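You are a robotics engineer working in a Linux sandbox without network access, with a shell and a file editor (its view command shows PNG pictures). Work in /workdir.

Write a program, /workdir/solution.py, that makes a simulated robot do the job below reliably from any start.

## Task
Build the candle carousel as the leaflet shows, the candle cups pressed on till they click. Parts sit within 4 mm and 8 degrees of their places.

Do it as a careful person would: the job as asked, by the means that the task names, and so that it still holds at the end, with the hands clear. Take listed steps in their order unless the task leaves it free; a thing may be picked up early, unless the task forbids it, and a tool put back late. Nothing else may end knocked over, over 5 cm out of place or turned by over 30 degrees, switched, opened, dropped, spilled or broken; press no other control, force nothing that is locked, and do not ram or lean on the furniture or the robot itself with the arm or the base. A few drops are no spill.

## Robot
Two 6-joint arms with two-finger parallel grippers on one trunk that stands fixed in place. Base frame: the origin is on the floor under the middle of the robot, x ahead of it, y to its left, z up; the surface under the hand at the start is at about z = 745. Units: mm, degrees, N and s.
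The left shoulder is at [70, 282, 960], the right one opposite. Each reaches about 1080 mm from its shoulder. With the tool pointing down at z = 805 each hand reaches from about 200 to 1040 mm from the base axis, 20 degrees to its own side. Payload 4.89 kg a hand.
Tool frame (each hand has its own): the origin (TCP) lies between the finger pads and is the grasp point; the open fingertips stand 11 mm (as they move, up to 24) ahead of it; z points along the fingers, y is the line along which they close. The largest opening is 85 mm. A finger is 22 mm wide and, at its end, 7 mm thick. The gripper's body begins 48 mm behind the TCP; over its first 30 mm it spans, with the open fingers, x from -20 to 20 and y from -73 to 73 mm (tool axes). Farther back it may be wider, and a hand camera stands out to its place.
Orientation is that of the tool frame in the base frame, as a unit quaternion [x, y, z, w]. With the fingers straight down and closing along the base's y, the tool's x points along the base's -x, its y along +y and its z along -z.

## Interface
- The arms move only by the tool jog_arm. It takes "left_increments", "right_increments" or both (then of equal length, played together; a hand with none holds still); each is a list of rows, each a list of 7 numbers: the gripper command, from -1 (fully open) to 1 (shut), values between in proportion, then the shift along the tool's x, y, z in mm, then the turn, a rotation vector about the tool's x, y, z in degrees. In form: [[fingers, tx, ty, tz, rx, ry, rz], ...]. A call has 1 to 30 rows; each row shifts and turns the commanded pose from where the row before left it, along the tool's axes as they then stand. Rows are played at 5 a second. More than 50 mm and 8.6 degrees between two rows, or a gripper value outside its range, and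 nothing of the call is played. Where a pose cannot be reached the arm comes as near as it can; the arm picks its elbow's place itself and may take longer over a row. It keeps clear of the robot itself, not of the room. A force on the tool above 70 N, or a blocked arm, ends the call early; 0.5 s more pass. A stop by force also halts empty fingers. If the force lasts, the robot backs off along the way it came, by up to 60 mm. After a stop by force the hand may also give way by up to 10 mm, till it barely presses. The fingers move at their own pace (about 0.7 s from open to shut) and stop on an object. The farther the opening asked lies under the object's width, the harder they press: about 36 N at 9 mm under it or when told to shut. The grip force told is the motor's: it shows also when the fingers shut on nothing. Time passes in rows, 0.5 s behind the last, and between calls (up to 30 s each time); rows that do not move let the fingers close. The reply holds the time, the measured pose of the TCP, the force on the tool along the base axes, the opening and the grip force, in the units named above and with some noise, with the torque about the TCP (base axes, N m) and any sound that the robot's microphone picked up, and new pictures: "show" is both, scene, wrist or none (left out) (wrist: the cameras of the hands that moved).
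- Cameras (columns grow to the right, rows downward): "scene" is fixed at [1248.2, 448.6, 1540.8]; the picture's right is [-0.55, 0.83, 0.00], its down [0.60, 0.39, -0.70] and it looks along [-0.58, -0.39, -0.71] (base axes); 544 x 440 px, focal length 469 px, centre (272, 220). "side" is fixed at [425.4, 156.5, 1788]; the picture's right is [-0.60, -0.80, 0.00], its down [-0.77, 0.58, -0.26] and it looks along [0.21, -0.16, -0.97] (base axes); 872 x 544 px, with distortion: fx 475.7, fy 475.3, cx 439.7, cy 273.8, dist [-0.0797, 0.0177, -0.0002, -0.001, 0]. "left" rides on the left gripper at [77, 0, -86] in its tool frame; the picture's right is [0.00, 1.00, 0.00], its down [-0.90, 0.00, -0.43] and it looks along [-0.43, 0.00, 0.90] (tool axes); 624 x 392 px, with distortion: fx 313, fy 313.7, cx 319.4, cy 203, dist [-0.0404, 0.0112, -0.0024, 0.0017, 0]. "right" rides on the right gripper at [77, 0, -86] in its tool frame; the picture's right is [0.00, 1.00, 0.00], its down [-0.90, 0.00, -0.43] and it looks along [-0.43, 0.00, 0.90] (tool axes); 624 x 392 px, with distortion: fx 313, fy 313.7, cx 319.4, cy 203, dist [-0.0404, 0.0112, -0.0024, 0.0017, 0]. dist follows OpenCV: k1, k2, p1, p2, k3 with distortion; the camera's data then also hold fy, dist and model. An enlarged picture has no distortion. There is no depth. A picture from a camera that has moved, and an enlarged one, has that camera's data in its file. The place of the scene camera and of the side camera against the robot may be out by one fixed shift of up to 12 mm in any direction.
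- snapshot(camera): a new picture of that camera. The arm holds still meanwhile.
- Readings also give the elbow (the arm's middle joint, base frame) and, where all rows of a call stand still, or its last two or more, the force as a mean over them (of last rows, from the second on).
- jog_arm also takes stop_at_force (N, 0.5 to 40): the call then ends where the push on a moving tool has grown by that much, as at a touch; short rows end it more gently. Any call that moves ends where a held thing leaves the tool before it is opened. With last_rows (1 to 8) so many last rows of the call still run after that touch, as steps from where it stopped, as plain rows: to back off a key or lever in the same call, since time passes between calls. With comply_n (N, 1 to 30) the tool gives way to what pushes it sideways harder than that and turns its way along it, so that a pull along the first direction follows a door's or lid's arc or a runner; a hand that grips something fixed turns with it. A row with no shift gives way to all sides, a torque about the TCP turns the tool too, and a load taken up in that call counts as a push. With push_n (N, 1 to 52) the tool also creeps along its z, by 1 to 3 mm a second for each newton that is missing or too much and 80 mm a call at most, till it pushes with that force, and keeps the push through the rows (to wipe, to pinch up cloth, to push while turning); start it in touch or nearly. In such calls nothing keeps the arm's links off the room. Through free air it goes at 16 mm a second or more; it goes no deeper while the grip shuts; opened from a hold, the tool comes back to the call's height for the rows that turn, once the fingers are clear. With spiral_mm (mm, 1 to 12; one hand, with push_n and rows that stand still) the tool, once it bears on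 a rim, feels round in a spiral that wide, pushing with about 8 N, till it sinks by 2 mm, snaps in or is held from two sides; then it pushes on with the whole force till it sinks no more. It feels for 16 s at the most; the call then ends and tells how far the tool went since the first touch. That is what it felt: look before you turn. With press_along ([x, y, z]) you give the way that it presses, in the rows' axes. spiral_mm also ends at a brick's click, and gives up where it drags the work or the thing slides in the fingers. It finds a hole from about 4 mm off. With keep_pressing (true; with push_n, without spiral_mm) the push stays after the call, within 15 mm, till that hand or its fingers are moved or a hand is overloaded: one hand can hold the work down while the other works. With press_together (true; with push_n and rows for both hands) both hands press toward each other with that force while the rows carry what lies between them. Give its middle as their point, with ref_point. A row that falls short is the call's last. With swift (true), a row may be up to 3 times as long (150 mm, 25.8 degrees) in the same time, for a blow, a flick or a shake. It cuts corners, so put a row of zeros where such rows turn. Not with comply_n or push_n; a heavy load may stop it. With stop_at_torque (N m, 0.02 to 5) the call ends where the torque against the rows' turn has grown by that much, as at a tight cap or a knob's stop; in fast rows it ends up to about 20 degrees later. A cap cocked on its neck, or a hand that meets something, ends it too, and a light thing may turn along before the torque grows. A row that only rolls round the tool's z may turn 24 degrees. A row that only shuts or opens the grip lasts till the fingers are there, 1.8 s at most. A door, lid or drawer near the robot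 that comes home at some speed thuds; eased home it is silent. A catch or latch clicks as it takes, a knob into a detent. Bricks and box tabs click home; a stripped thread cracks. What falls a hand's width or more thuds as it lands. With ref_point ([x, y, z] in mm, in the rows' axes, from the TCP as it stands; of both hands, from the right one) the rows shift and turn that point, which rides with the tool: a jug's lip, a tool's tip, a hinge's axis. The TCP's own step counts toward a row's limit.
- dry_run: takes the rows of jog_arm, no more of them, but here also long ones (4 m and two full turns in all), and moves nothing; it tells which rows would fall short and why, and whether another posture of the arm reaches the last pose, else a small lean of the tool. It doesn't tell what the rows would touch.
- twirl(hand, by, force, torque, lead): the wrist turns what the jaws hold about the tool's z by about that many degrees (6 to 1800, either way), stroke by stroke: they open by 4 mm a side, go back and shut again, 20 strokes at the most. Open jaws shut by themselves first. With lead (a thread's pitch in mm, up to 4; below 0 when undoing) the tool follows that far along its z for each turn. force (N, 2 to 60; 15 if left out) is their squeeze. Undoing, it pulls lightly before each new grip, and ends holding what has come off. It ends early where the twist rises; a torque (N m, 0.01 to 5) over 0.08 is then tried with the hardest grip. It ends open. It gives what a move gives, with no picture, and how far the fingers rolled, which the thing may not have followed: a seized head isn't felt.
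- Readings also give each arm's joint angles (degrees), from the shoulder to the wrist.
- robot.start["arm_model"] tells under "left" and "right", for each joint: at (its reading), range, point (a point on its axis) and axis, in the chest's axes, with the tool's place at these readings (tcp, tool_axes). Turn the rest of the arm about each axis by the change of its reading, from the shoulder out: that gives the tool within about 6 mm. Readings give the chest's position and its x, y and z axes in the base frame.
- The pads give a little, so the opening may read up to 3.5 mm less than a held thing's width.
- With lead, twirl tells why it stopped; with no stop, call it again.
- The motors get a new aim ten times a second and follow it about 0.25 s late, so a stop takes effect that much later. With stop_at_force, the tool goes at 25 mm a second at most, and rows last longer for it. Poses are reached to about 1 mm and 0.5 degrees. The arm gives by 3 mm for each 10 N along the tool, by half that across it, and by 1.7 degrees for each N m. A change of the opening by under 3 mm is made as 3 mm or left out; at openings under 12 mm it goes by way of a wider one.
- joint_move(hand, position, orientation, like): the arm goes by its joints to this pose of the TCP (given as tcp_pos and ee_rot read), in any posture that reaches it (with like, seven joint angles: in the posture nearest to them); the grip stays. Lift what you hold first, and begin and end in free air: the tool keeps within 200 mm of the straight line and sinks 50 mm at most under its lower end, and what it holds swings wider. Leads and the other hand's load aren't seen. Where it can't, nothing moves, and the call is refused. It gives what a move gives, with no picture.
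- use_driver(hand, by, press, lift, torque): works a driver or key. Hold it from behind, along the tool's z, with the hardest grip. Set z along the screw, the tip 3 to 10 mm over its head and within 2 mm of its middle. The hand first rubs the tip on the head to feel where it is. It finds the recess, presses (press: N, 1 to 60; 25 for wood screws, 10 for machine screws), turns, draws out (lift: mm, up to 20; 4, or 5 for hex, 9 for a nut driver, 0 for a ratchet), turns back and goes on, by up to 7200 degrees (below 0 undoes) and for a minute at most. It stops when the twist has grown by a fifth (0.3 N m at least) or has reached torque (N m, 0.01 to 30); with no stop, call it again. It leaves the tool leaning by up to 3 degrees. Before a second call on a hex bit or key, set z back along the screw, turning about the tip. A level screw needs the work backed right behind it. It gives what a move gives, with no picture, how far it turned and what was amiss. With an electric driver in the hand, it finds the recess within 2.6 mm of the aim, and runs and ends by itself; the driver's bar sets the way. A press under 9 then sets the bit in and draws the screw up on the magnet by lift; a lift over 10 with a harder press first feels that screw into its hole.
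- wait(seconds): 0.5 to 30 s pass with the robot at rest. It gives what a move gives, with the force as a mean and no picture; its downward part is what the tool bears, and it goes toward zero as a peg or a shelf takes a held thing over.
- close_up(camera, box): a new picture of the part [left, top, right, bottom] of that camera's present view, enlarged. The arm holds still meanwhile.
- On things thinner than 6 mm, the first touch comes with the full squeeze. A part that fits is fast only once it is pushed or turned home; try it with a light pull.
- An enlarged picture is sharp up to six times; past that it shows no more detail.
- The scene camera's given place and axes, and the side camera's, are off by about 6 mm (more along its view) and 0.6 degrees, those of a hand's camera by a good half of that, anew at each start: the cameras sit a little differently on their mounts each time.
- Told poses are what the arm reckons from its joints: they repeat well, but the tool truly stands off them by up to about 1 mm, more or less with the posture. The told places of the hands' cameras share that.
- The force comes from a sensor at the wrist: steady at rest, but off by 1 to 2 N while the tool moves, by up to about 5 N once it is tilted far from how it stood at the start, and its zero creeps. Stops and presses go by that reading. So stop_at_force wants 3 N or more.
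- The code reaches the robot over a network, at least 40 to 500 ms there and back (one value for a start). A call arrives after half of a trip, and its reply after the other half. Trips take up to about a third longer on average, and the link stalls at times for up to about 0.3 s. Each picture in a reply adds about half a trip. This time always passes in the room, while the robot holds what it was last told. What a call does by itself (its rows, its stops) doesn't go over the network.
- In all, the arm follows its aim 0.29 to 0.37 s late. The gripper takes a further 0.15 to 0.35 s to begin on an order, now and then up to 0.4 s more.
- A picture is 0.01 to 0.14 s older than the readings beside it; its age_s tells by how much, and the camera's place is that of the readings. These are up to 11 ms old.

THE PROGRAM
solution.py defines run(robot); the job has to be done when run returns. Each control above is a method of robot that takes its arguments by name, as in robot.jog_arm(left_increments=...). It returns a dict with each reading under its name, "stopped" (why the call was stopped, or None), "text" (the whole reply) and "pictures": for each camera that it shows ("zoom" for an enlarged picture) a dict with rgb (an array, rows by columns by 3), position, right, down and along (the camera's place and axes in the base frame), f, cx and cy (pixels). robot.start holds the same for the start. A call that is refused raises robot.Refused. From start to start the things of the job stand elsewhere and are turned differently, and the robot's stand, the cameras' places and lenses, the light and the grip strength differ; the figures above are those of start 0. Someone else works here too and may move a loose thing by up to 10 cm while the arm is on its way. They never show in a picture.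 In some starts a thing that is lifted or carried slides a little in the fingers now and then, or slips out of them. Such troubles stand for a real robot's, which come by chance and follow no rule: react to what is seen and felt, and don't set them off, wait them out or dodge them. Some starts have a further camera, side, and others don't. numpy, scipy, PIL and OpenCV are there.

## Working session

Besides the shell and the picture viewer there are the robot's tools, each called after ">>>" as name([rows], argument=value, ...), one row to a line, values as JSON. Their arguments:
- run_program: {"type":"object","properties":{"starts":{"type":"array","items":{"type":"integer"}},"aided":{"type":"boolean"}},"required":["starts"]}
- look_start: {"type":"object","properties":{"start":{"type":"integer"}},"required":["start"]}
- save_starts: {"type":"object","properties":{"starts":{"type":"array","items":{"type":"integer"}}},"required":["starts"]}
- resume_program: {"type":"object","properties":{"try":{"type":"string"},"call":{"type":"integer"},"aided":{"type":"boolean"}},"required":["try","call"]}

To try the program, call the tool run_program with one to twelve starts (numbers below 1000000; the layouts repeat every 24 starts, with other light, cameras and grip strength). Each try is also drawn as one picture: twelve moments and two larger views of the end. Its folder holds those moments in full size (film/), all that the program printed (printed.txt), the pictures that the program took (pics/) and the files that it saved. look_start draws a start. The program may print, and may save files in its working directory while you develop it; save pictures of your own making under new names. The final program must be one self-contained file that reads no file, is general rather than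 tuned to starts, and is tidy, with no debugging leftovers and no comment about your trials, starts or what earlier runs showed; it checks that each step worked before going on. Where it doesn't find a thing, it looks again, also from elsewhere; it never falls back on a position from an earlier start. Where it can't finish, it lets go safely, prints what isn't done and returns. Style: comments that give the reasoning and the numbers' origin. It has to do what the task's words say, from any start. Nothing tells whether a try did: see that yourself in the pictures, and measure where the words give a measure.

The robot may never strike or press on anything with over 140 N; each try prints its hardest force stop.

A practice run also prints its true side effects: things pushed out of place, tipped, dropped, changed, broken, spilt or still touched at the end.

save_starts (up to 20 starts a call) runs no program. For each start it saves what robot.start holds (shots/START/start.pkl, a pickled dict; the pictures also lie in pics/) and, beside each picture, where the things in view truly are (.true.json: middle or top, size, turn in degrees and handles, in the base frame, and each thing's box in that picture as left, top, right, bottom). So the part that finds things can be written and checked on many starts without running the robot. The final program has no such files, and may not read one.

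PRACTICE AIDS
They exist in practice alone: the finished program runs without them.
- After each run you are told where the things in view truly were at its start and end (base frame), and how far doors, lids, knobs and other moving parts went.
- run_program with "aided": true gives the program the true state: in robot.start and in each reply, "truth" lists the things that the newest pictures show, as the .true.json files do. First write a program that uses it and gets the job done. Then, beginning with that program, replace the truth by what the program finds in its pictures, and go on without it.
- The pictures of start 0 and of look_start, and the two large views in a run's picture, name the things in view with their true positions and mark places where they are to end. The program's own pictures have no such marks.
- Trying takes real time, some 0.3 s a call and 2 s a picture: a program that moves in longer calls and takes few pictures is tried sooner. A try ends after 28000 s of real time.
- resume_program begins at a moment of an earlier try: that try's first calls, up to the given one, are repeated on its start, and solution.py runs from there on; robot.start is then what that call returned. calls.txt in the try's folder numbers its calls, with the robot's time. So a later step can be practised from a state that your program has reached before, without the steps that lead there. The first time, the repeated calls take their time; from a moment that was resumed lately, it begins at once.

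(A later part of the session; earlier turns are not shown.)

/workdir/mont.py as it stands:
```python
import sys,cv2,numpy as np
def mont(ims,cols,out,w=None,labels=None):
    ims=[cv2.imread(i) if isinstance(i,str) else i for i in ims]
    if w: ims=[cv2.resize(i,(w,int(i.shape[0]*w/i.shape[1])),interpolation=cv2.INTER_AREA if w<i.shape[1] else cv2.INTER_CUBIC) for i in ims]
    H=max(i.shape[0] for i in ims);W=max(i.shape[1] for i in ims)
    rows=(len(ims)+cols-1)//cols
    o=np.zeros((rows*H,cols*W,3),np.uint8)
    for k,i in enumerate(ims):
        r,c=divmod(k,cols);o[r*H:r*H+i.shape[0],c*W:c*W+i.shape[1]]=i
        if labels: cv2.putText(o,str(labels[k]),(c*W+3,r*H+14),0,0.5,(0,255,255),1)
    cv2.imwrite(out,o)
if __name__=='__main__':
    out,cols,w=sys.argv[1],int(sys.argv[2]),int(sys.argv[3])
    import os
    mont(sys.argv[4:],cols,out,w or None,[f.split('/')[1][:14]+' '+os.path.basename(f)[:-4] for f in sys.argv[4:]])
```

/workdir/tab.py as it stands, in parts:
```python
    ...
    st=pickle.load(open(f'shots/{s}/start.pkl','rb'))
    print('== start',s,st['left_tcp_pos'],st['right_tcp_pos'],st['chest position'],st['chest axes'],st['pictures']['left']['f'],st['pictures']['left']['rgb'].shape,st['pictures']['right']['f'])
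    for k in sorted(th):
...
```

>>> run_program(starts=[0,1,5])

```text
start 0: the program ran to its end; ended at 102 s after 90 calls; force stops 0; side effects: none; picture: runs/006_start0/film.png
truly, at the start (base frame, mm): chime candle middle [674.0, 168.0, 782.0], turned 9.0 degrees; chime candle middle [900.0, 334.0, 782.0], turned -55.0 degrees; chime candle middle [683.0, 40.0, 782.0], turned -28.0 degrees; spindle middle [766.0, -144.0, 824.0], turned -90.0 degrees; turntable middle [714.0, 368.0, 766.0], turned 1.0 degrees; fir tree middle [811.0, -132.0, 778.0], turned 150.0 degrees; fir tree middle [885.0, -389.0, 778.0], turned 55.0 degrees; fir tree middle [796.0, -387.0, 778.0], turned -24.0 degrees; fan hub middle [648.0, -320.0, 770.0], turned 89.0 degrees; fan vane middle [904.0, 160.0, 760.0], turned 88.0 degrees; fan vane middle [818.0, 203.0, 765.0], turned -25.0 degrees; fan vane middle [826.0, 338.0, 760.0], turned 159.0 degrees; fan vane middle [864.0, -231.0, 771.0], turned -2.0 degrees; fan vane middle [880.0, -301.0, 760.0], turned -59.0 degrees; fan vane middle [961.0, -178.0, 751.0], turned -89.0 degrees; finial middle [886.0, -166.0, 770.0], turned -107.0 degrees
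truly, at the end (base frame, mm): chime candle middle [674.0, 168.0, 782.0], turned 9.0 degrees; chime candle middle [900.0, 334.0, 782.0], turned -55.0 degrees; chime candle middle [683.0, 40.0, 782.0], turned -28.0 degrees; spindle middle [766.0, -144.0, 824.0], turned -90.0 degrees; turntable middle [714.0, 368.0, 766.0], turned 1.0 degrees; fir tree middle [811.0, -132.0, 778.0], turned 150.0 degrees; fir tree middle [885.0, -389.0, 778.0], turned 55.0 degrees; fir tree middle [796.0, -387.0, 778.0], turned -24.0 degrees; fan hub middle [648.0, -320.0, 770.0], turned 89.0 degrees; fan vane middle [904.0, 160.0, 760.0], turned 88.0 degrees; fan vane middle [818.0, 203.0, 765.0], turned -25.0 degrees; fan vane middle [826.0, 338.0, 760.0], turned 159.0 degrees; fan vane middle [864.0, -231.0, 771.0], turned -2.0 degrees; fan vane middle [880.0, -301.0, 760.0], turned -59.0 degrees; fan vane middle [961.0, -178.0, 751.0], turned -89.0 degrees; finial middle [886.0, -166.0, 770.0], turned -107.0 degrees
.6,  0.4,  0.1]), array([ 0.11, -0.11,  0.  ])) [0.0, 0.2, 0.0]
dy 0.5 (array([-0.3,  1.8,  0.4]), array([ 0.11, -0.11,  0.  ])) [-0.3, -0.4, 0.2]
dy 1 (array([-0.1,  2.9,  0.5]), array([ 0.11, -0.11,  0.  ])) [-0.3, -0.4, -0.2]
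dy 1 (array([-0.9,  3.3,  0.2]), array([ 0.11, -0.11,  0.  ])) [-0.1, -0.4, -0.2]
dy -0.2 (array([-0.9,  3.3,  0.3]), array([ 0.11, -0.11,  0.  ])) [-0.3, -0.4, -0.3]
dy -0.2 (array([-0.9,  3.3,  0.3]), array([ 0.11, -0.11,  0.  ])) [-0.1, -0.2, -0.4]
dy -0.5 (array([0. , 2.5, 0.5]), array([ 0.11, -0.11,  0.  ])) [0.0, -0.4, 0.0]
dy -1 (array([-0.5,  1. ,  0.5]), array([ 0.11, -0.11,  0.  ])) [-0.3, 0.1, 0.0]
dy 5 (array([0. , 6.6, 0.3]), array([ 0.  , -0.11,  0.  ])) [-0.6, 0.0, 0.3]
dy -5 (array([-0.4,  1.3,  0.4]), array([ 0.11, -0.11,  0.  ])) [-0.7, 0.1, 0.2]
0 [([-0.1, 0.2, 0.1], [-0.34, -0.11, 0.0]), ([-0.1, 0.1, 0.1], [-0.34, -0.11, 0.0]), ([0.0, 0.0, 0.1], [0.11, 0.23, 0.0]), ([0.0, 0.0, 0.1], [0.11, 0.11, 0.0])]
1 [([0.3, 0.0, -0.1], [-0.2, -0.18, -0.17]), ([0.3, 0.1, 0.0], [-0.18, -0.29, -0.28]), ([0.4, 0.0, -0.1], [0.18, 0.11, 0.34]), ([-0.4, -0.4, 0.0], [-0.06, -0.27, -0.27])]
2 [([0.0, 0.0, 0.0], [-0.1, 0.06, 0.01]), ([-0.1, 0.2, 0.0], [0.04, -0.0, 0.02]), ([-0.1, 0.2, 0.0], [0.04, -0.0, 0.02]), ([-0.1, 0.2, 0.0], [0.04, -0.0, 0.02])]
3 [([-0.5, -0.5, 0.1], [-0.1, 0.23, -0.13]), ([-0.5, -0.6, -0.1], [-0.18, 0.19, -0.25]), ([0.6, 0.2, -0.1], [-0.06, 0.2, 0.39]), ([0.5, 0.0, -0.1], [0.14, -0.18, -0.12])]
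4 [([-0.5, 0.0, -0.1], [-0.03, -0.17, -0.01]), ([-0.6, 0.0, 0.0], [-0.03, -0.12, -0.17]), ([0.1, 0.4, -0.1], [-0.18, 0.25, 0.36]), ([0.5, -0.3, 0.1], [0.14, -0.27, -0.29])]
guard (array([  0. ,  -0.5, -20. ]), array([-0.11,  0.11,  0.34])) 50.6 None [-0.4, 0.2, 0.1]
guard (array([ -0.1,  -0.7, -40. ]), array([-0.11,  0.11,  0.34])) 52.1 None [-0.2, 0.0, 0.0]
guard (array([  0. ,  -0.7, -59.7]), array([-0.11,  0.11,  0.34])) 53.7 None [0.0, -0.3, 0.3]
guard (array([  0.1,  -0.6, -80.3]), array([-0.11,  0.11,  0.34])) 55.2 None [0.2, -0.2, 0.0]
[[-2.22044605e-16 -1.00000000e+00  0.00000000e+00  6.80000000e+02]
 [-4.30511097e-01  9.55926664e-17  9.02585284e-01 -1.19228220e+02]
 [-9.02585284e-01  2.00414193e-16 -4.30511097e-01  1.06222940e+03]
 [ 0.00000000e+00  0.00000000e+00  0.00000000e+00  1.00000000e+00]]
(array([-0.5 ,  0.23, -0.53]), array([-0.09, -0.37, -0.33]))
g -1 85.1 0.0 64.6
g -0.5 64.3 0.0 66.8
g 0 42.4 0.1 69.0
g 0.3 29.1 0.0 71.0
g 0.5 21.1 0.1 73.0
g 0.7 12.5 0.0 75.1
g 0.85 6.7 0.0 77.1
g 1 0.0 28.3 79.1

start 1: the program ran to its end; ended at 121 s after 90 calls; force stops 0; side effects: none; picture: runs/006_start1/film.png
truly, at the start (base frame, mm): chime candle middle [766.0, 267.0, 782.0], turned 10.0 degrees; chime candle middle [793.0, 131.0, 782.0], turned 172.0 degrees; chime candle middle [728.0, 161.0, 782.0], turned -169.0 degrees; spindle middle [766.0, -144.0, 824.0], turned -90.0 degrees; turntable middle [680.0, 353.0, 766.0], turned -166.0 degrees; fir tree middle [685.0, 120.0, 778.0], turned 167.0 degrees; fir tree middle [687.0, -221.0, 778.0], turned 44.0 degrees; fir tree middle [732.0, -261.0, 778.0], turned 51.0 degrees; fan hub middle [698.0, -406.0, 770.0], turned -114.0 degrees; fan vane middle [959.0, 272.0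, 751.0], turned 78.0 degrees; fan vane middle [869.0, 140.0, 760.0], turned 54.0 degrees; fan vane middle [815.0, 324.0, 760.0], turned 84.0 degrees; fan vane middle [755.0, -308.0, 760.0], turned 0.0 degrees; fan vane middle [862.0, -180.0, 764.0], turned -70.0 degrees; fan vane middle [816.0, -389.0, 760.0], turned 30.0 degrees; finial middle [928.0, -180.0, 770.0], turned 163.0 degrees
truly, at the end (base frame, mm): chime candle middle [766.0, 267.0, 782.0], turned 10.0 degrees; chime candle middle [793.0, 131.0, 782.0], turned 172.0 degrees; chime candle middle [728.0, 161.0, 782.0], turned -169.0 degrees; spindle middle [766.0, -144.0, 824.0], turned -90.0 degrees; turntable middle [680.0, 353.0, 766.0], turned -166.0 degrees; fir tree middle [685.0, 120.0, 778.0], turned 167.0 degrees; fir tree middle [687.0, -221.0, 778.0], turned 44.0 degrees; fir tree middle [732.0, -261.0, 778.0], turned 51.0 degrees; fan hub middle [698.0, -406.0, 770.0], turned -114.0 degrees; fan vane middle [959.0, 272.0, 751.0], turned 78.0 degrees; fan vane middle [869.0, 140.0, 760.0], turned 54.0 degrees; fan vane middle [815.0, 324.0, 760.0], turned 84.0 degrees; fan vane middle [755.0, -308.0, 760.0], turned 0.0 degrees; fan vane middle [862.0, -180.0, 764.0], turned -70.0 degrees; fan vane middle [816.0, -389.0, 760.0], turned 30.0 degrees; finial middle [928.0, -180.0, 770.0], turned 163.0 degrees
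.5]
dy 0.2 (array([-0.8,  0.6, -0.3]), array([0., 0., 0.])) [0.2, -0.2, -0.3]
dy 0.5 (array([-0.8,  0.6, -0.2]), array([0., 0., 0.])) [0.3, -0.1, 0.1]
dy 0.5 (array([-0.2,  1.6, -0.2]), array([0., 0., 0.])) [0.4, -0.9, -0.6]
dy 1 (array([-0.6,  2.3,  0. ]), array([0., 0., 0.])) [0.7, -0.8, -0.5]
dy 1 (array([-0.7,  3.4, -0.2]), array([0., 0., 0.])) [0.1, -1.1, -0.1]
dy -0.2 (array([-0.7,  3.3, -0.2]), array([0., 0., 0.])) [0.0, -1.0, 0.1]
dy -0.2 (array([-0.7,  3.3, -0.2]), array([0., 0., 0.])) [0.1, -1.2, 0.0]
dy -0.5 (array([-0.5,  2.3,  0.3]), array([0., 0., 0.])) [-0.3, -0.7, 0.1]
dy -1 (array([-0.5,  1.3,  0.2]), array([0., 0., 0.])) [-0.4, -0.9, -0.3]
dy 5 (array([-0.6,  6.7,  0. ]), array([0., 0., 0.])) [-0.3, 0.3, 0.1]
dy -5 (array([-0.4,  1.2,  0.2]), array([0., 0., 0.])) [-0.7, 0.3, -0.1]
0 [([0.1, 0.5, -0.3], [0.0, 0.0, 0.0]), ([0.0, 0.6, -0.1], [0.0, 0.0, 0.0]), ([0.5, -0.5, -0.2], [0.0, 0.0, 0.0]), ([-0.9, 0.3, -0.2], [0.0, 0.0, 0.0])]
1 [([0.3, 0.2, 0.3], [-0.02, 0.08, -0.15]), ([0.4, 0.1, 0.3], [-0.01, 0.08, -0.26]), ([0.3, 0.1, 0.4], [0.13, -0.25, 0.21]), ([-0.6, -0.1, -0.7], [-0.0, -0.15, 0.21])]
2 [([0.0, -0.3, 0.2], [0.09, 0.25, -0.06]), ([-0.1, -0.2, 0.3], [-0.02, 0.22, -0.08]), ([-0.1, -0.2, 0.3], [-0.02, 0.22, -0.08]), ([1.1, -0.3, 0.3], [0.14, -0.21, -0.1])]
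3 [([-1.0, 0.0, -0.8], [-0.08, -0.02, -0.17]), ([-1.1, 0.2, -0.5], [-0.08, -0.02, -0.17]), ([0.7, 0.5, -0.2], [-0.1, 0.05, 0.36]), ([0.0, -0.8, -0.3], [-0.08, -0.02, -0.17])]
4 [([-0.4, 0.5, 0.3], [0.3, -0.22, 0.07]), ([-0.4, 0.6, 0.3], [0.21, -0.29, 0.04]), ([0.1, -0.5, 0.1], [0.08, 0.22, 0.1]), ([0.0, -0.2, 0.2], [-0.36, 0.18, 0.08])]
guard (array([  0.3,   0.3, -20.2]), array([ 0.46, -0.34,  0.11])) 60.2 None [0.5, -0.2, -0.6]
guard (array([  0.1,   0.5, -40.1]), array([ 0.46, -0.34,  0.11])) 62.0 None [-0.1, 0.0, 0.3]
guard (array([  0.1,   0.4, -59.9]), array([ 0.46, -0.34,  0.11])) 63.7 None [0.0, 0.2, 0.0]
guard (array([  0. ,   0.8, -80.4]), array([ 0.46, -0.34,  0.11])) 65.4 None [0.9, -0.4, 0.6]
[[-2.22044605e-16 -1.00000000e+00  0.00000000e+00  6.80000000e+02]
 [-4.30511097e-01  9.55926664e-17  9.02585284e-01 -1.19228220e+02]
 [-9.02585284e-01  2.00414193e-16 -4.30511097e-01  1.06222940e+03]
 [ 0.00000000e+00  0.00000000e+00  0.00000000e+00  1.00000000e+00]]
(array([0.  , 0.53, 0.27]), array([-0.33,  0.29, -0.01]))
g -1 85.3 0.0 76.0
g -0.5 64.4 0.1 78.5
g 0 42.3 0.0 81.0
g 0.3 30.4 0.0 83.4
g 0.5 21.2 0.1 85.9
g 0.7 12.5 0.1 88.4
g 0.85 6.4 0.2 90.7
g 1 0.0 30.7 92.9

start 5: the program ran to its end; ended at 110 s after 90 calls; force stops 0; side effects: none; picture: runs/006_start5/film.png
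truly, at the start (base frame, mm): chime candle middle [939.0, 137.0, 782.0], turned 38.0 degrees; chime candle middle [973.0, 304.0, 752.0], turned -90.0 degrees; chime candle middle [931.0, 17.0, 782.0], turned 91.0 degrees; spindle middle [766.0, -144.0, 824.0], turned -90.0 degrees; turntable middle [759.0, 374.0, 766.0], turned 146.0 degrees; fir tree middle [664.0, -144.0, 778.0], turned -135.0 degrees; fir tree middle [655.0, -244.0, 778.0], turned 42.0 degrees; fir tree middle [788.0, -295.0, 778.0], turned -3.0 degrees; fan hub middle [706.0, -370.0, 770.0], turned 100.0 degrees; fan vane middle [888.0, 184.0, 760.0], turned 5.0 degrees; fan vane middle [896.0, 228.0, 760.0], turned -178.0 degrees; fan vane middle [888.0, 329.0, 760.0], turned -56.0 degrees; fan vane middle [864.0, -160.0, 771.0], turned 0.0 degrees; fan vane middle [917.0, -271.0, 760.0], turned 169.0 degrees; fan vane middle [841.0, -400.0, 760.0], turned -28.0 degrees; finial middle [914.0, -325.0, 770.0], turned 5.0 degrees
truly, at the end (base frame, mm): chime candle middle [939.0, 137.0, 782.0], turned 38.0 degrees; chime candle middle [973.0, 304.0, 752.0], turned -90.0 degrees; chime candle middle [931.0, 17.0, 782.0], turned 91.0 degrees; spindle middle [766.0, -144.0, 824.0], turned -90.0 degrees; turntable middle [759.0, 374.0, 766.0], turned 146.0 degrees; fir tree middle [664.0, -144.0, 778.0], turned -135.0 degrees; fir tree middle [655.0, -244.0, 778.0], turned 42.0 degrees; fir tree middle [788.0, -295.0, 778.0], turned -3.0 degrees; fan hub middle [706.0, -370.0, 770.0], turned 100.0 degrees; fan vane middle [888.0, 184.0, 760.0], turned 5.0 degrees; fan vane middle [896.0, 228.0, 760.0], turned -178.0 degrees; fan vane middle [888.0, 329.0, 760.0], turned -56.0 degrees;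 fan vane middle [864.0, -160.0, 771.0], turned 0.0 degrees; fan vane middle [917.0, -271.0, 760.0], turned 169.0 degrees; fan vane middle [841.0, -400.0, 760.0], turned -28.0 degrees; finial middle [914.0, -325.0, 770.0], turned 5.0 degrees
-0.11,  0.  ])) [-0.3, -0.2, 0.3]
dy 0.5 (array([0.2, 0.1, 0.4]), array([ 0.  , -0.11,  0.  ])) [-0.4, -0.3, 0.4]
dy 0.5 (array([0.3, 1.3, 0.4]), array([0., 0., 0.])) [0.2, -0.6, 0.3]
dy 1 (array([0.3, 2.5, 0.3]), array([0., 0., 0.])) [0.7, -0.5, 0.9]
dy 1 (array([-0.1,  3.3, -0.4]), array([0., 0., 0.])) [-0.3, -0.2, 1.0]
dy -0.2 (array([ 0. ,  3.2, -0.3]), array([ 0.  , -0.11,  0.  ])) [-0.3, -0.1, 1.1]
dy -0.2 (array([ 0. ,  3.2, -0.3]), array([ 0.  , -0.11,  0.  ])) [-0.6, -0.2, 1.0]
dy -0.5 (array([ 0.1,  2.3, -0.4]), array([ 0.  , -0.11,  0.  ])) [0.3, 0.1, 0.9]
dy -1 (array([0.3, 1.4, 0.6]), array([ 0.  , -0.11,  0.  ])) [0.6, 0.0, 0.1]
dy 5 (array([-0.3,  6.4,  0.2]), array([-0.11,  0.  ,  0.  ])) [0.6, 0.1, 1.2]
dy -5 (array([0.4, 1. , 0.5]), array([ 0.  , -0.11,  0.  ])) [-0.3, -0.6, 0.2]
0 [([-0.4, -0.2, -0.6], [-0.11, 0.34, 0.0]), ([-0.4, -0.1, -0.5], [-0.11, 0.34, 0.0]), ([-0.5, -0.1, -0.5], [0.0, -0.11, 0.0]), ([0.8, -0.1, 0.8], [0.0, -0.11, 0.0])]
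1 [([-0.4, 0.8, -0.7], [0.06, 0.2, 0.1]), ([-0.6, 0.8, -0.6], [0.09, 0.1, -0.14]), ([0.3, -0.3, 0.4], [0.09, 0.1, -0.14]), ([0.3, -0.3, 0.5], [0.06, 0.09, 0.44])]
2 [([0.0, 0.4, -0.3], [-0.15, -0.08, -0.12]), ([-0.1, 0.5, -0.3], [-0.26, -0.11, -0.13]), ([-0.1, 0.5, -0.3], [-0.26, -0.11, -0.13]), ([0.1, -1.0, -0.4], [0.33, -0.02, -0.17])]
3 [([-0.1, 0.1, 0.7], [-0.1, 0.05, 0.36]), ([-0.7, 0.3, 0.3], [-0.08, 0.06, 0.26]), ([0.1, 0.4, 0.2], [-0.08, 0.06, 0.26]), ([0.0, -0.6, 0.5], [-0.14, 0.08, -0.16])]
4 [([0.1, 0.4, -0.8], [0.22, 0.09, -0.09]), ([0.2, 0.3, -0.7], [0.18, 0.2, -0.16]), ([0.2, 0.3, 0.1], [0.29, -0.33, -0.13]), ([-0.5, -0.5, 0.3], [-0.19, 0.09, 0.31])]
guard (array([  0.3,  -0.6, -20.4]), array([0.23, 0.  , 0.  ])) 53.2 None [0.1, -0.4, 0.7]
guard (array([  0.1,  -0.4, -40.4]), array([0.23, 0.  , 0.  ])) 54.7 None [-0.1, -0.4, 1.6]
guard (array([  0. ,  -0.2, -60.5]), array([0.23, 0.  , 0.  ])) 56.3 None [0.2, -0.2, 0.3]
guard (array([  0.3,   0.3, -80.4]), array([0.23, 0.  , 0.  ])) 57.9 None [0.1, -0.3, 0.8]
[[-2.22044605e-16 -1.00000000e+00  0.00000000e+00  6.80000000e+02]
 [-4.30511097e-01  9.55926664e-17  9.02585284e-01 -1.19228220e+02]
 [-9.02585284e-01  2.00414193e-16 -4.30511097e-01  1.06222940e+03]
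 [ 0.00000000e+00  0.00000000e+00  0.00000000e+00  1.00000000e+00]]
(array([ 0.5 , -0.07, -0.43]), array([ 0.03, -0.21, -0.13]))
g -1 85.2 0.0 68.5
g -0.5 64.4 0.0 70.9
g 0 42.4 0.1 73.2
g 0.3 29.2 0.1 75.4
g 0.5 21.2 0.0 77.6
g 0.7 12.4 0.0 79.9
g 0.85 6.8 0.0 82.1
g 1 0.0 25.4 84.3
```

```bash
cd /workdir; ls -la --time-style=full-iso runs | tail -4; cat runs/*6_start0/printed.txt
```

```text
drwxr-xr-x 4 agent agent 4096 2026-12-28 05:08:48.960639531 +0000 005_start0
drwxr-xr-x 4 agent agent 4096 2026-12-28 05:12:42.648648072 +0000 006_start0
drwxr-xr-x 4 agent agent 4096 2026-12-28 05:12:51.616648400 +0000 006_start1
drwxr-xr-x 4 agent agent 4096 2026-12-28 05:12:43.888648118 +0000 006_start5
move (array([ 0.2, -0.2, -0.1]), array([0.11, 0.  , 0.  ]))
corr (array([ 0.2, -0.1,  0. ]), array([ 0.11, -0.11,  0.  ])) 2.9
corr (array([-0.5,  0.9, -0.3]), array([ 0.11, -0.11,  0.  ])) 3.8
corr (array([ 0.3, -0.2, -0.2]), array([-0.23,  0.34,  0.  ])) 4.7
corr (array([ 0. , -0.2,  0.6]), array([0.11, 0.  , 0.  ])) 5.6
zero (array([ 0.1, -0.3,  0.5]), array([ 0.11, -0.11,  0.  ])) 6.5
zero (array([ 0.1, -0.3,  0.5]), array([ 0.11, -0.11,  0.  ])) 7.5
zero (array([ 0.1, -0.3,  0.5]), array([ 0.11, -0.11,  0.  ])) 8.4
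wait (array([ 0.1, -0.3,  0.5]), array([ 0.11, -0.11,  0.  ]))
dy 0.2 (array([ 0.1, -0.3,  0.5]), array([ 0.11, -0.11,  0.  ])) [0.0, 0.1, -0.1]
dy 0.2 (array([ 0.1, -0.3,  0.5]), array([ 0.11, -0.11,  0.  ])) [0.0, 0.1, 0.0]
dy 0.2 (array([-0.6,  0.5,  0.1]), array([ 0.11, -0.11,  0.  ])) [-0.1, 0.0, 0.0]
dy 0.2 (array([-0.6,  0.4,  0.1]), array([ 0.11, -0.11,  0.  ])) [0.0, -0.1, 0.0]
dy 0.5 (array([-0.6,  0.4,  0.1]), array([ 0.11, -0.11,  0.  ])) [0.0, 0.2, 0.0]
dy 0.5 (array([-0.3,  1.8,  0.4]), array([ 0.11, -0.11,  0.  ])) [-0.3, -0.4, 0.2]
dy 1 (array([-0.1,  2.9,  0.5]), array([ 0.11, -0.11,  0.  ])) [-0.3, -0.4, -0.2]
dy 1 (array([-0.9,  3.3,  0.2]), array([ 0.11, -0.11,  0.  ])) [-0.1, -0.4, -0.2]
dy -0.2 (array([-0.9,  3.3,  0.3]), array([ 0.11, -0.11,  0.  ])) [-0.3, -0.4, -0.3]
dy -0.2 (array([-0.9,  3.3,  0.3]), array([ 0.11, -0.11,  0.  ])) [-0.1, -0.2, -0.4]
dy -0.5 (array([0. , 2.5, 0.5]), array([ 0.11, -0.11,  0.  ])) [0.0, -0.4, 0.0]
dy -1 (array([-0.5,  1. ,  0.5]), array([ 0.11, -0.11,  0.  ])) [-0.3, 0.1, 0.0]
dy 5 (array([0. , 6.6, 0.3]), array([ 0.  , -0.11,  0.  ])) [-0.6, 0.0, 0.3]
dy -5 (array([-0.4,  1.3,  0.4]), array([ 0.11, -0.11,  0.  ])) [-0.7, 0.1, 0.2]
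0 [([-0.1, 0.2, 0.1], [-0.34, -0.11, 0.0]), ([-0.1, 0.1, 0.1], [-0.34, -0.11, 0.0]), ([0.0, 0.0, 0.1], [0.11, 0.23, 0.0]), ([0.0, 0.0, 0.1], [0.11, 0.11, 0.0])]
1 [([0.3, 0.0, -0.1], [-0.2, -0.18, -0.17]), ([0.3, 0.1, 0.0], [-0.18, -0.29, -0.28]), ([0.4, 0.0, -0.1], [0.18, 0.11, 0.34]), ([-0.4, -0.4, 0.0], [-0.06, -0.27, -0.27])]
2 [([0.0, 0.0, 0.0], [-0.1, 0.06, 0.01]), ([-0.1, 0.2, 0.0], [0.04, -0.0, 0.02]), ([-0.1, 0.2, 0.0], [0.04, -0.0, 0.02]), ([-0.1, 0.2, 0.0], [0.04, -0.0, 0.02])]
3 [([-0.5, -0.5, 0.1], [-0.1, 0.23, -0.13]), ([-0.5, -0.6, -0.1], [-0.18, 0.19, -0.25]), ([0.6, 0.2, -0.1], [-0.06, 0.2, 0.39]), ([0.5, 0.0, -0.1], [0.14, -0.18, -0.12])]
4 [([-0.5, 0.0, -0.1], [-0.03, -0.17, -0.01]), ([-0.6, 0.0, 0.0], [-0.03, -0.12, -0.17]), ([0.1, 0.4, -0.1], [-0.18, 0.25, 0.36]), ([0.5, -0.3, 0.1], [0.14, -0.27, -0.29])]
guard (array([  0. ,  -0.5, -20. ]), array([-0.11,  0.11,  0.34])) 50.6 None [-0.4, 0.2, 0.1]
guard (array([ -0.1,  -0.7, -40. ]), array([-0.11,  0.11,  0.34])) 52.1 None [-0.2, 0.0, 0.0]
guard (array([  0. ,  -0.7, -59.7]), array([-0.11,  0.11,  0.34])) 53.7 None [0.0, -0.3, 0.3]
guard (array([  0.1,  -0.6, -80.3]), array([-0.11,  0.11,  0.34])) 55.2 None [0.2, -0.2, 0.0]
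[[-2.22044605e-16 -1.00000000e+00  0.00000000e+00  6.80000000e+02]
 [-4.30511097e-01  9.55926664e-17  9.02585284e-01 -1.19228220e+02]
 [-9.02585284e-01  2.00414193e-16 -4.30511097e-01  1.06222940e+03]
 [ 0.00000000e+00  0.00000000e+00  0.00000000e+00  1.00000000e+00]]
(array([-0.5 ,  0.23, -0.53]), array([-0.09, -0.37, -0.33]))
g -1 85.1 0.0 64.6
g -0.5 64.3 0.0 66.8
g 0 42.4 0.1 69.0
g 0.3 29.1 0.0 71.0
g 0.5 21.1 0.1 73.0
g 0.7 12.5 0.0 75.1
g 0.85 6.7 0.0 77.1
g 1 0.0 28.3 79.1
```

```bash
cd /workdir; python3 - <<'E'
import pickle,cv2
from mont import mont
L=pickle.load(open('runs/006_start0/log.pkl','rb'))
mont([l['pic']['rgb'][...,::-1].copy() for l in L if l['tag']=='grip'][:10],3,'tmp/m1.png')
mont([l['pic']['rgb'][...,::-1].copy() for l in L if l['tag']=='fing'][::2]+[cv2.imread(f'runs/005_start0/pics/0{k}_zoom.png') for k in (31,34,36,38)],3,'tmp/m2.png')
E
```

```text
(no output)
```

View /workdir/tmp/m1.png

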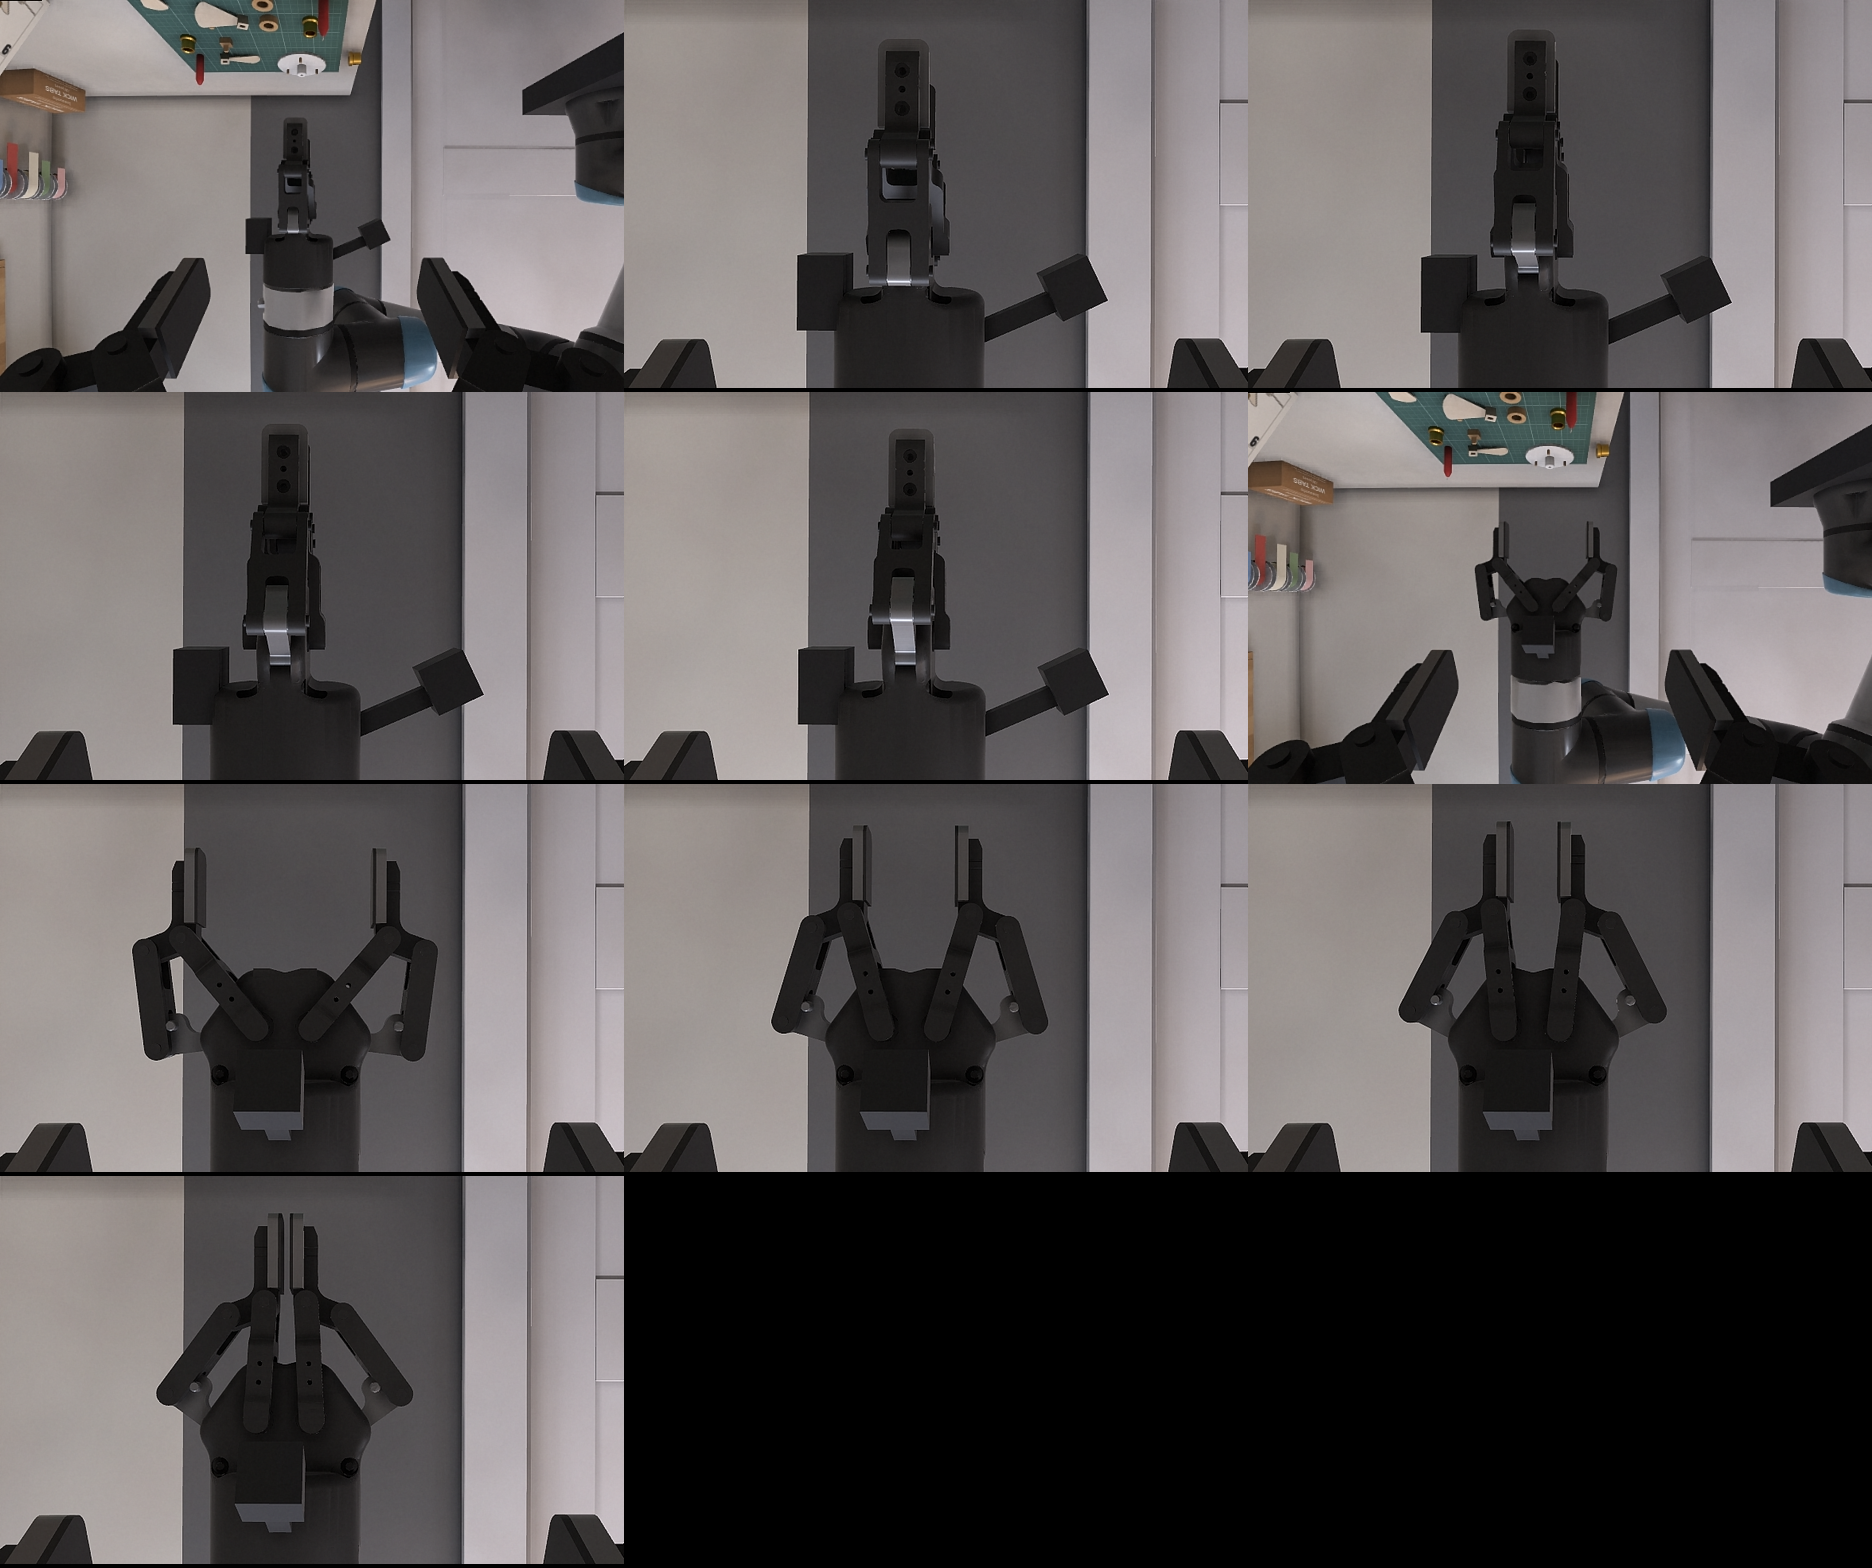

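View /workdir/tmp/m2.png

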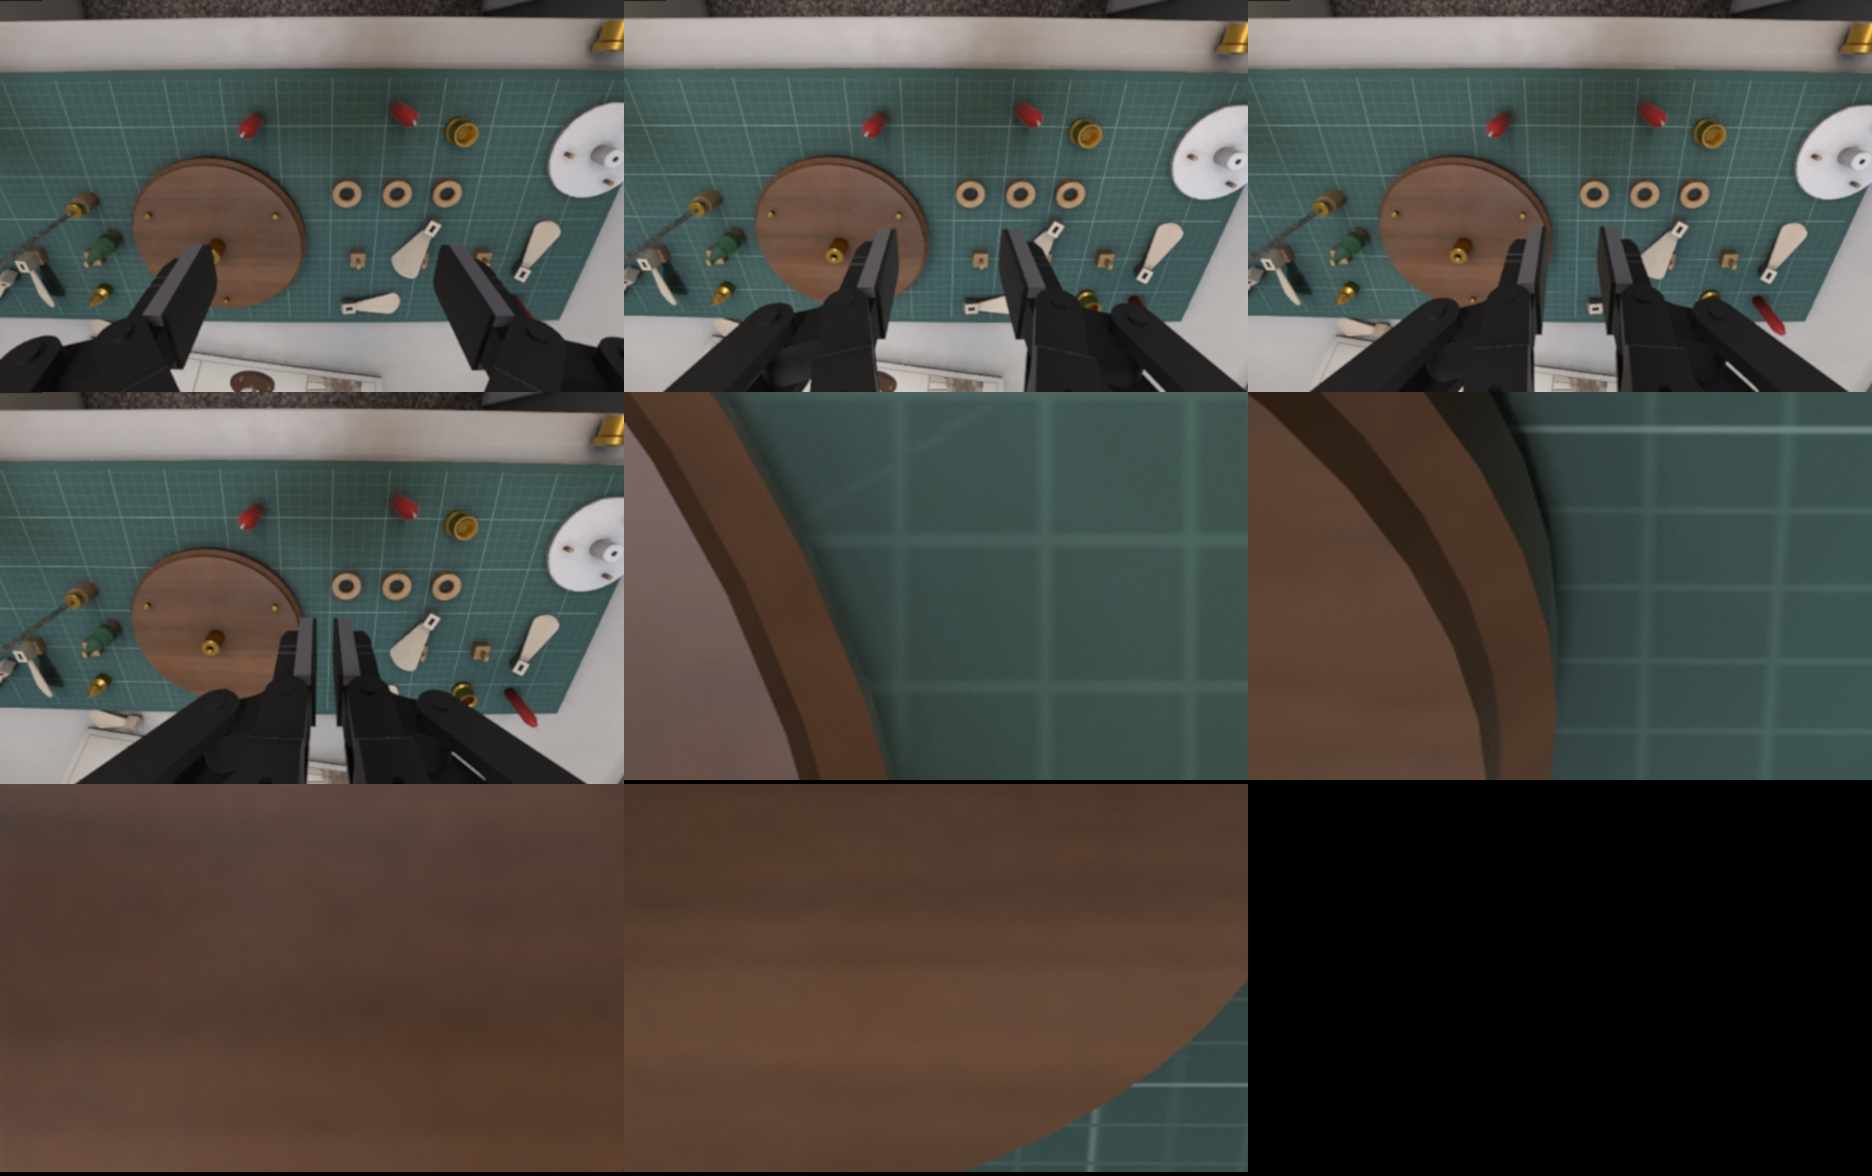

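```bash
cd /workdir; cat > meas.py <<'E'
import numpy as np,cv2,pickle
from mont import mont
def proj(p,P):
    d=np.asarray(P,float)-p['position'];z=d@p['along'];x=d@p['right']/z;y=d@p['down']/z
    if 'dist' in p and p['dist'] is not None:
        k1,k2,p1,p2,k3=p['dist'];r2=x*x+y*y;s=1+k1*r2+k2*r2*r2+k3*r2**3
        x,y=x*s+2*p1*x*y+p2*(r2+2*x*x),y*s+p1*(r2+2*y*y)+2*p2*x*y
    return np.stack([p['cx']+p['f']*x,p['cy']+p.get('fy',p['f'])*y],-1)
def rect(p,o,u,v,ur,vr,s,grid=10,gain=1,gamma=1):
    a=np.arange(ur[0],ur[1],1/s);b=np.arange(vr[1],vr[0],-1/s)
    P=np.asarray(o,float)+a[None,:,None]*np.asarray(u,float)+b[:,None,None]*np.asarray(v,float)
    m=proj(p,P).astype(np.float32)
    im=cv2.remap(p['rgb'][...,::-1].copy(),m[...,0],m[...,1],cv2.INTER_CUBIC)
    im=np.clip(255*(im/255.*gain)**gamma,0,255).astype(np.uint8)
    ov=im.copy()
    if grid:
        for g in np.arange(np.ceil(ur[0]/grid)*grid,ur[1],grid):
            x=int(round((g-ur[0])*s));cv2.line(ov,(x,0),(x,im.shape[0]),(0,255,255),1)
        for g in np.arange(np.ceil(vr[0]/grid)*grid,vr[1],grid):
            y=int(round((vr[1]-g)*s));cv2.line(ov,(0,y),(im.shape[1],y),(0,255,255),1)
        im=cv2.addWeighted(im,.75,ov,.25,0)
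        k=1 if grid*s>=34 else 2
        for g in np.arange(np.ceil(ur[0]/grid/k)*grid*k,ur[1],grid*k): cv2.putText(im,f'{g:g}',(int((g-ur[0])*s)-6,im.shape[0]-4),0,.35,(0,255,255),1)
        for g in np.arange(np.ceil(vr[0]/grid/k)*grid*k,vr[1],grid*k): cv2.putText(im,f'{g:g}',(1,int((vr[1]-g)*s)+3),0,.35,(0,255,255),1)
    return im
E
python3 - <<'E'
from meas import *
L=[l for l in pickle.load(open('runs/006_start0/log.pkl','rb')) if l['tag']=='grip']
ims=[]
for k,(ax,off) in {3:(0,0),0:(0,0),6:(1,0),8:(1,0),9:(1,0),5:(1,0)}.items():
    l=L[k];T=l['other'];print(l['ow'],T[:3,:3].T@(l['pic']['position']-T[:3,3]))
    if k in(0,5): ims.append(rect(l['pic'],T[:3,3],T[:3,ax],T[:3,2],(-150,150),(-290,40),2,gamma=.55,grid=20))
    else: ims.append(rect(l['pic'],T[:3,3],T[:3,ax],T[:3,2],(-75,110) if ax==0 else (-85,85),(-150,35),3.5,gamma=.55))
mont(ims,3,'tmp/m1.png')
E
```

```text
23.2 [  20.63995806 -330.04193996  -68.1       ]
85.1 [  20.43955846 -330.24153956  -69.2       ]
85.1 [330.03898342  21.93872414 -68.96101658]
23.2 [330.21467428  19.23735971 -68.85733714]
4.0 [330.21467348  19.23707683 -68.95733674]
85.1 [330.03870013  22.03900622 -68.86129987]
```

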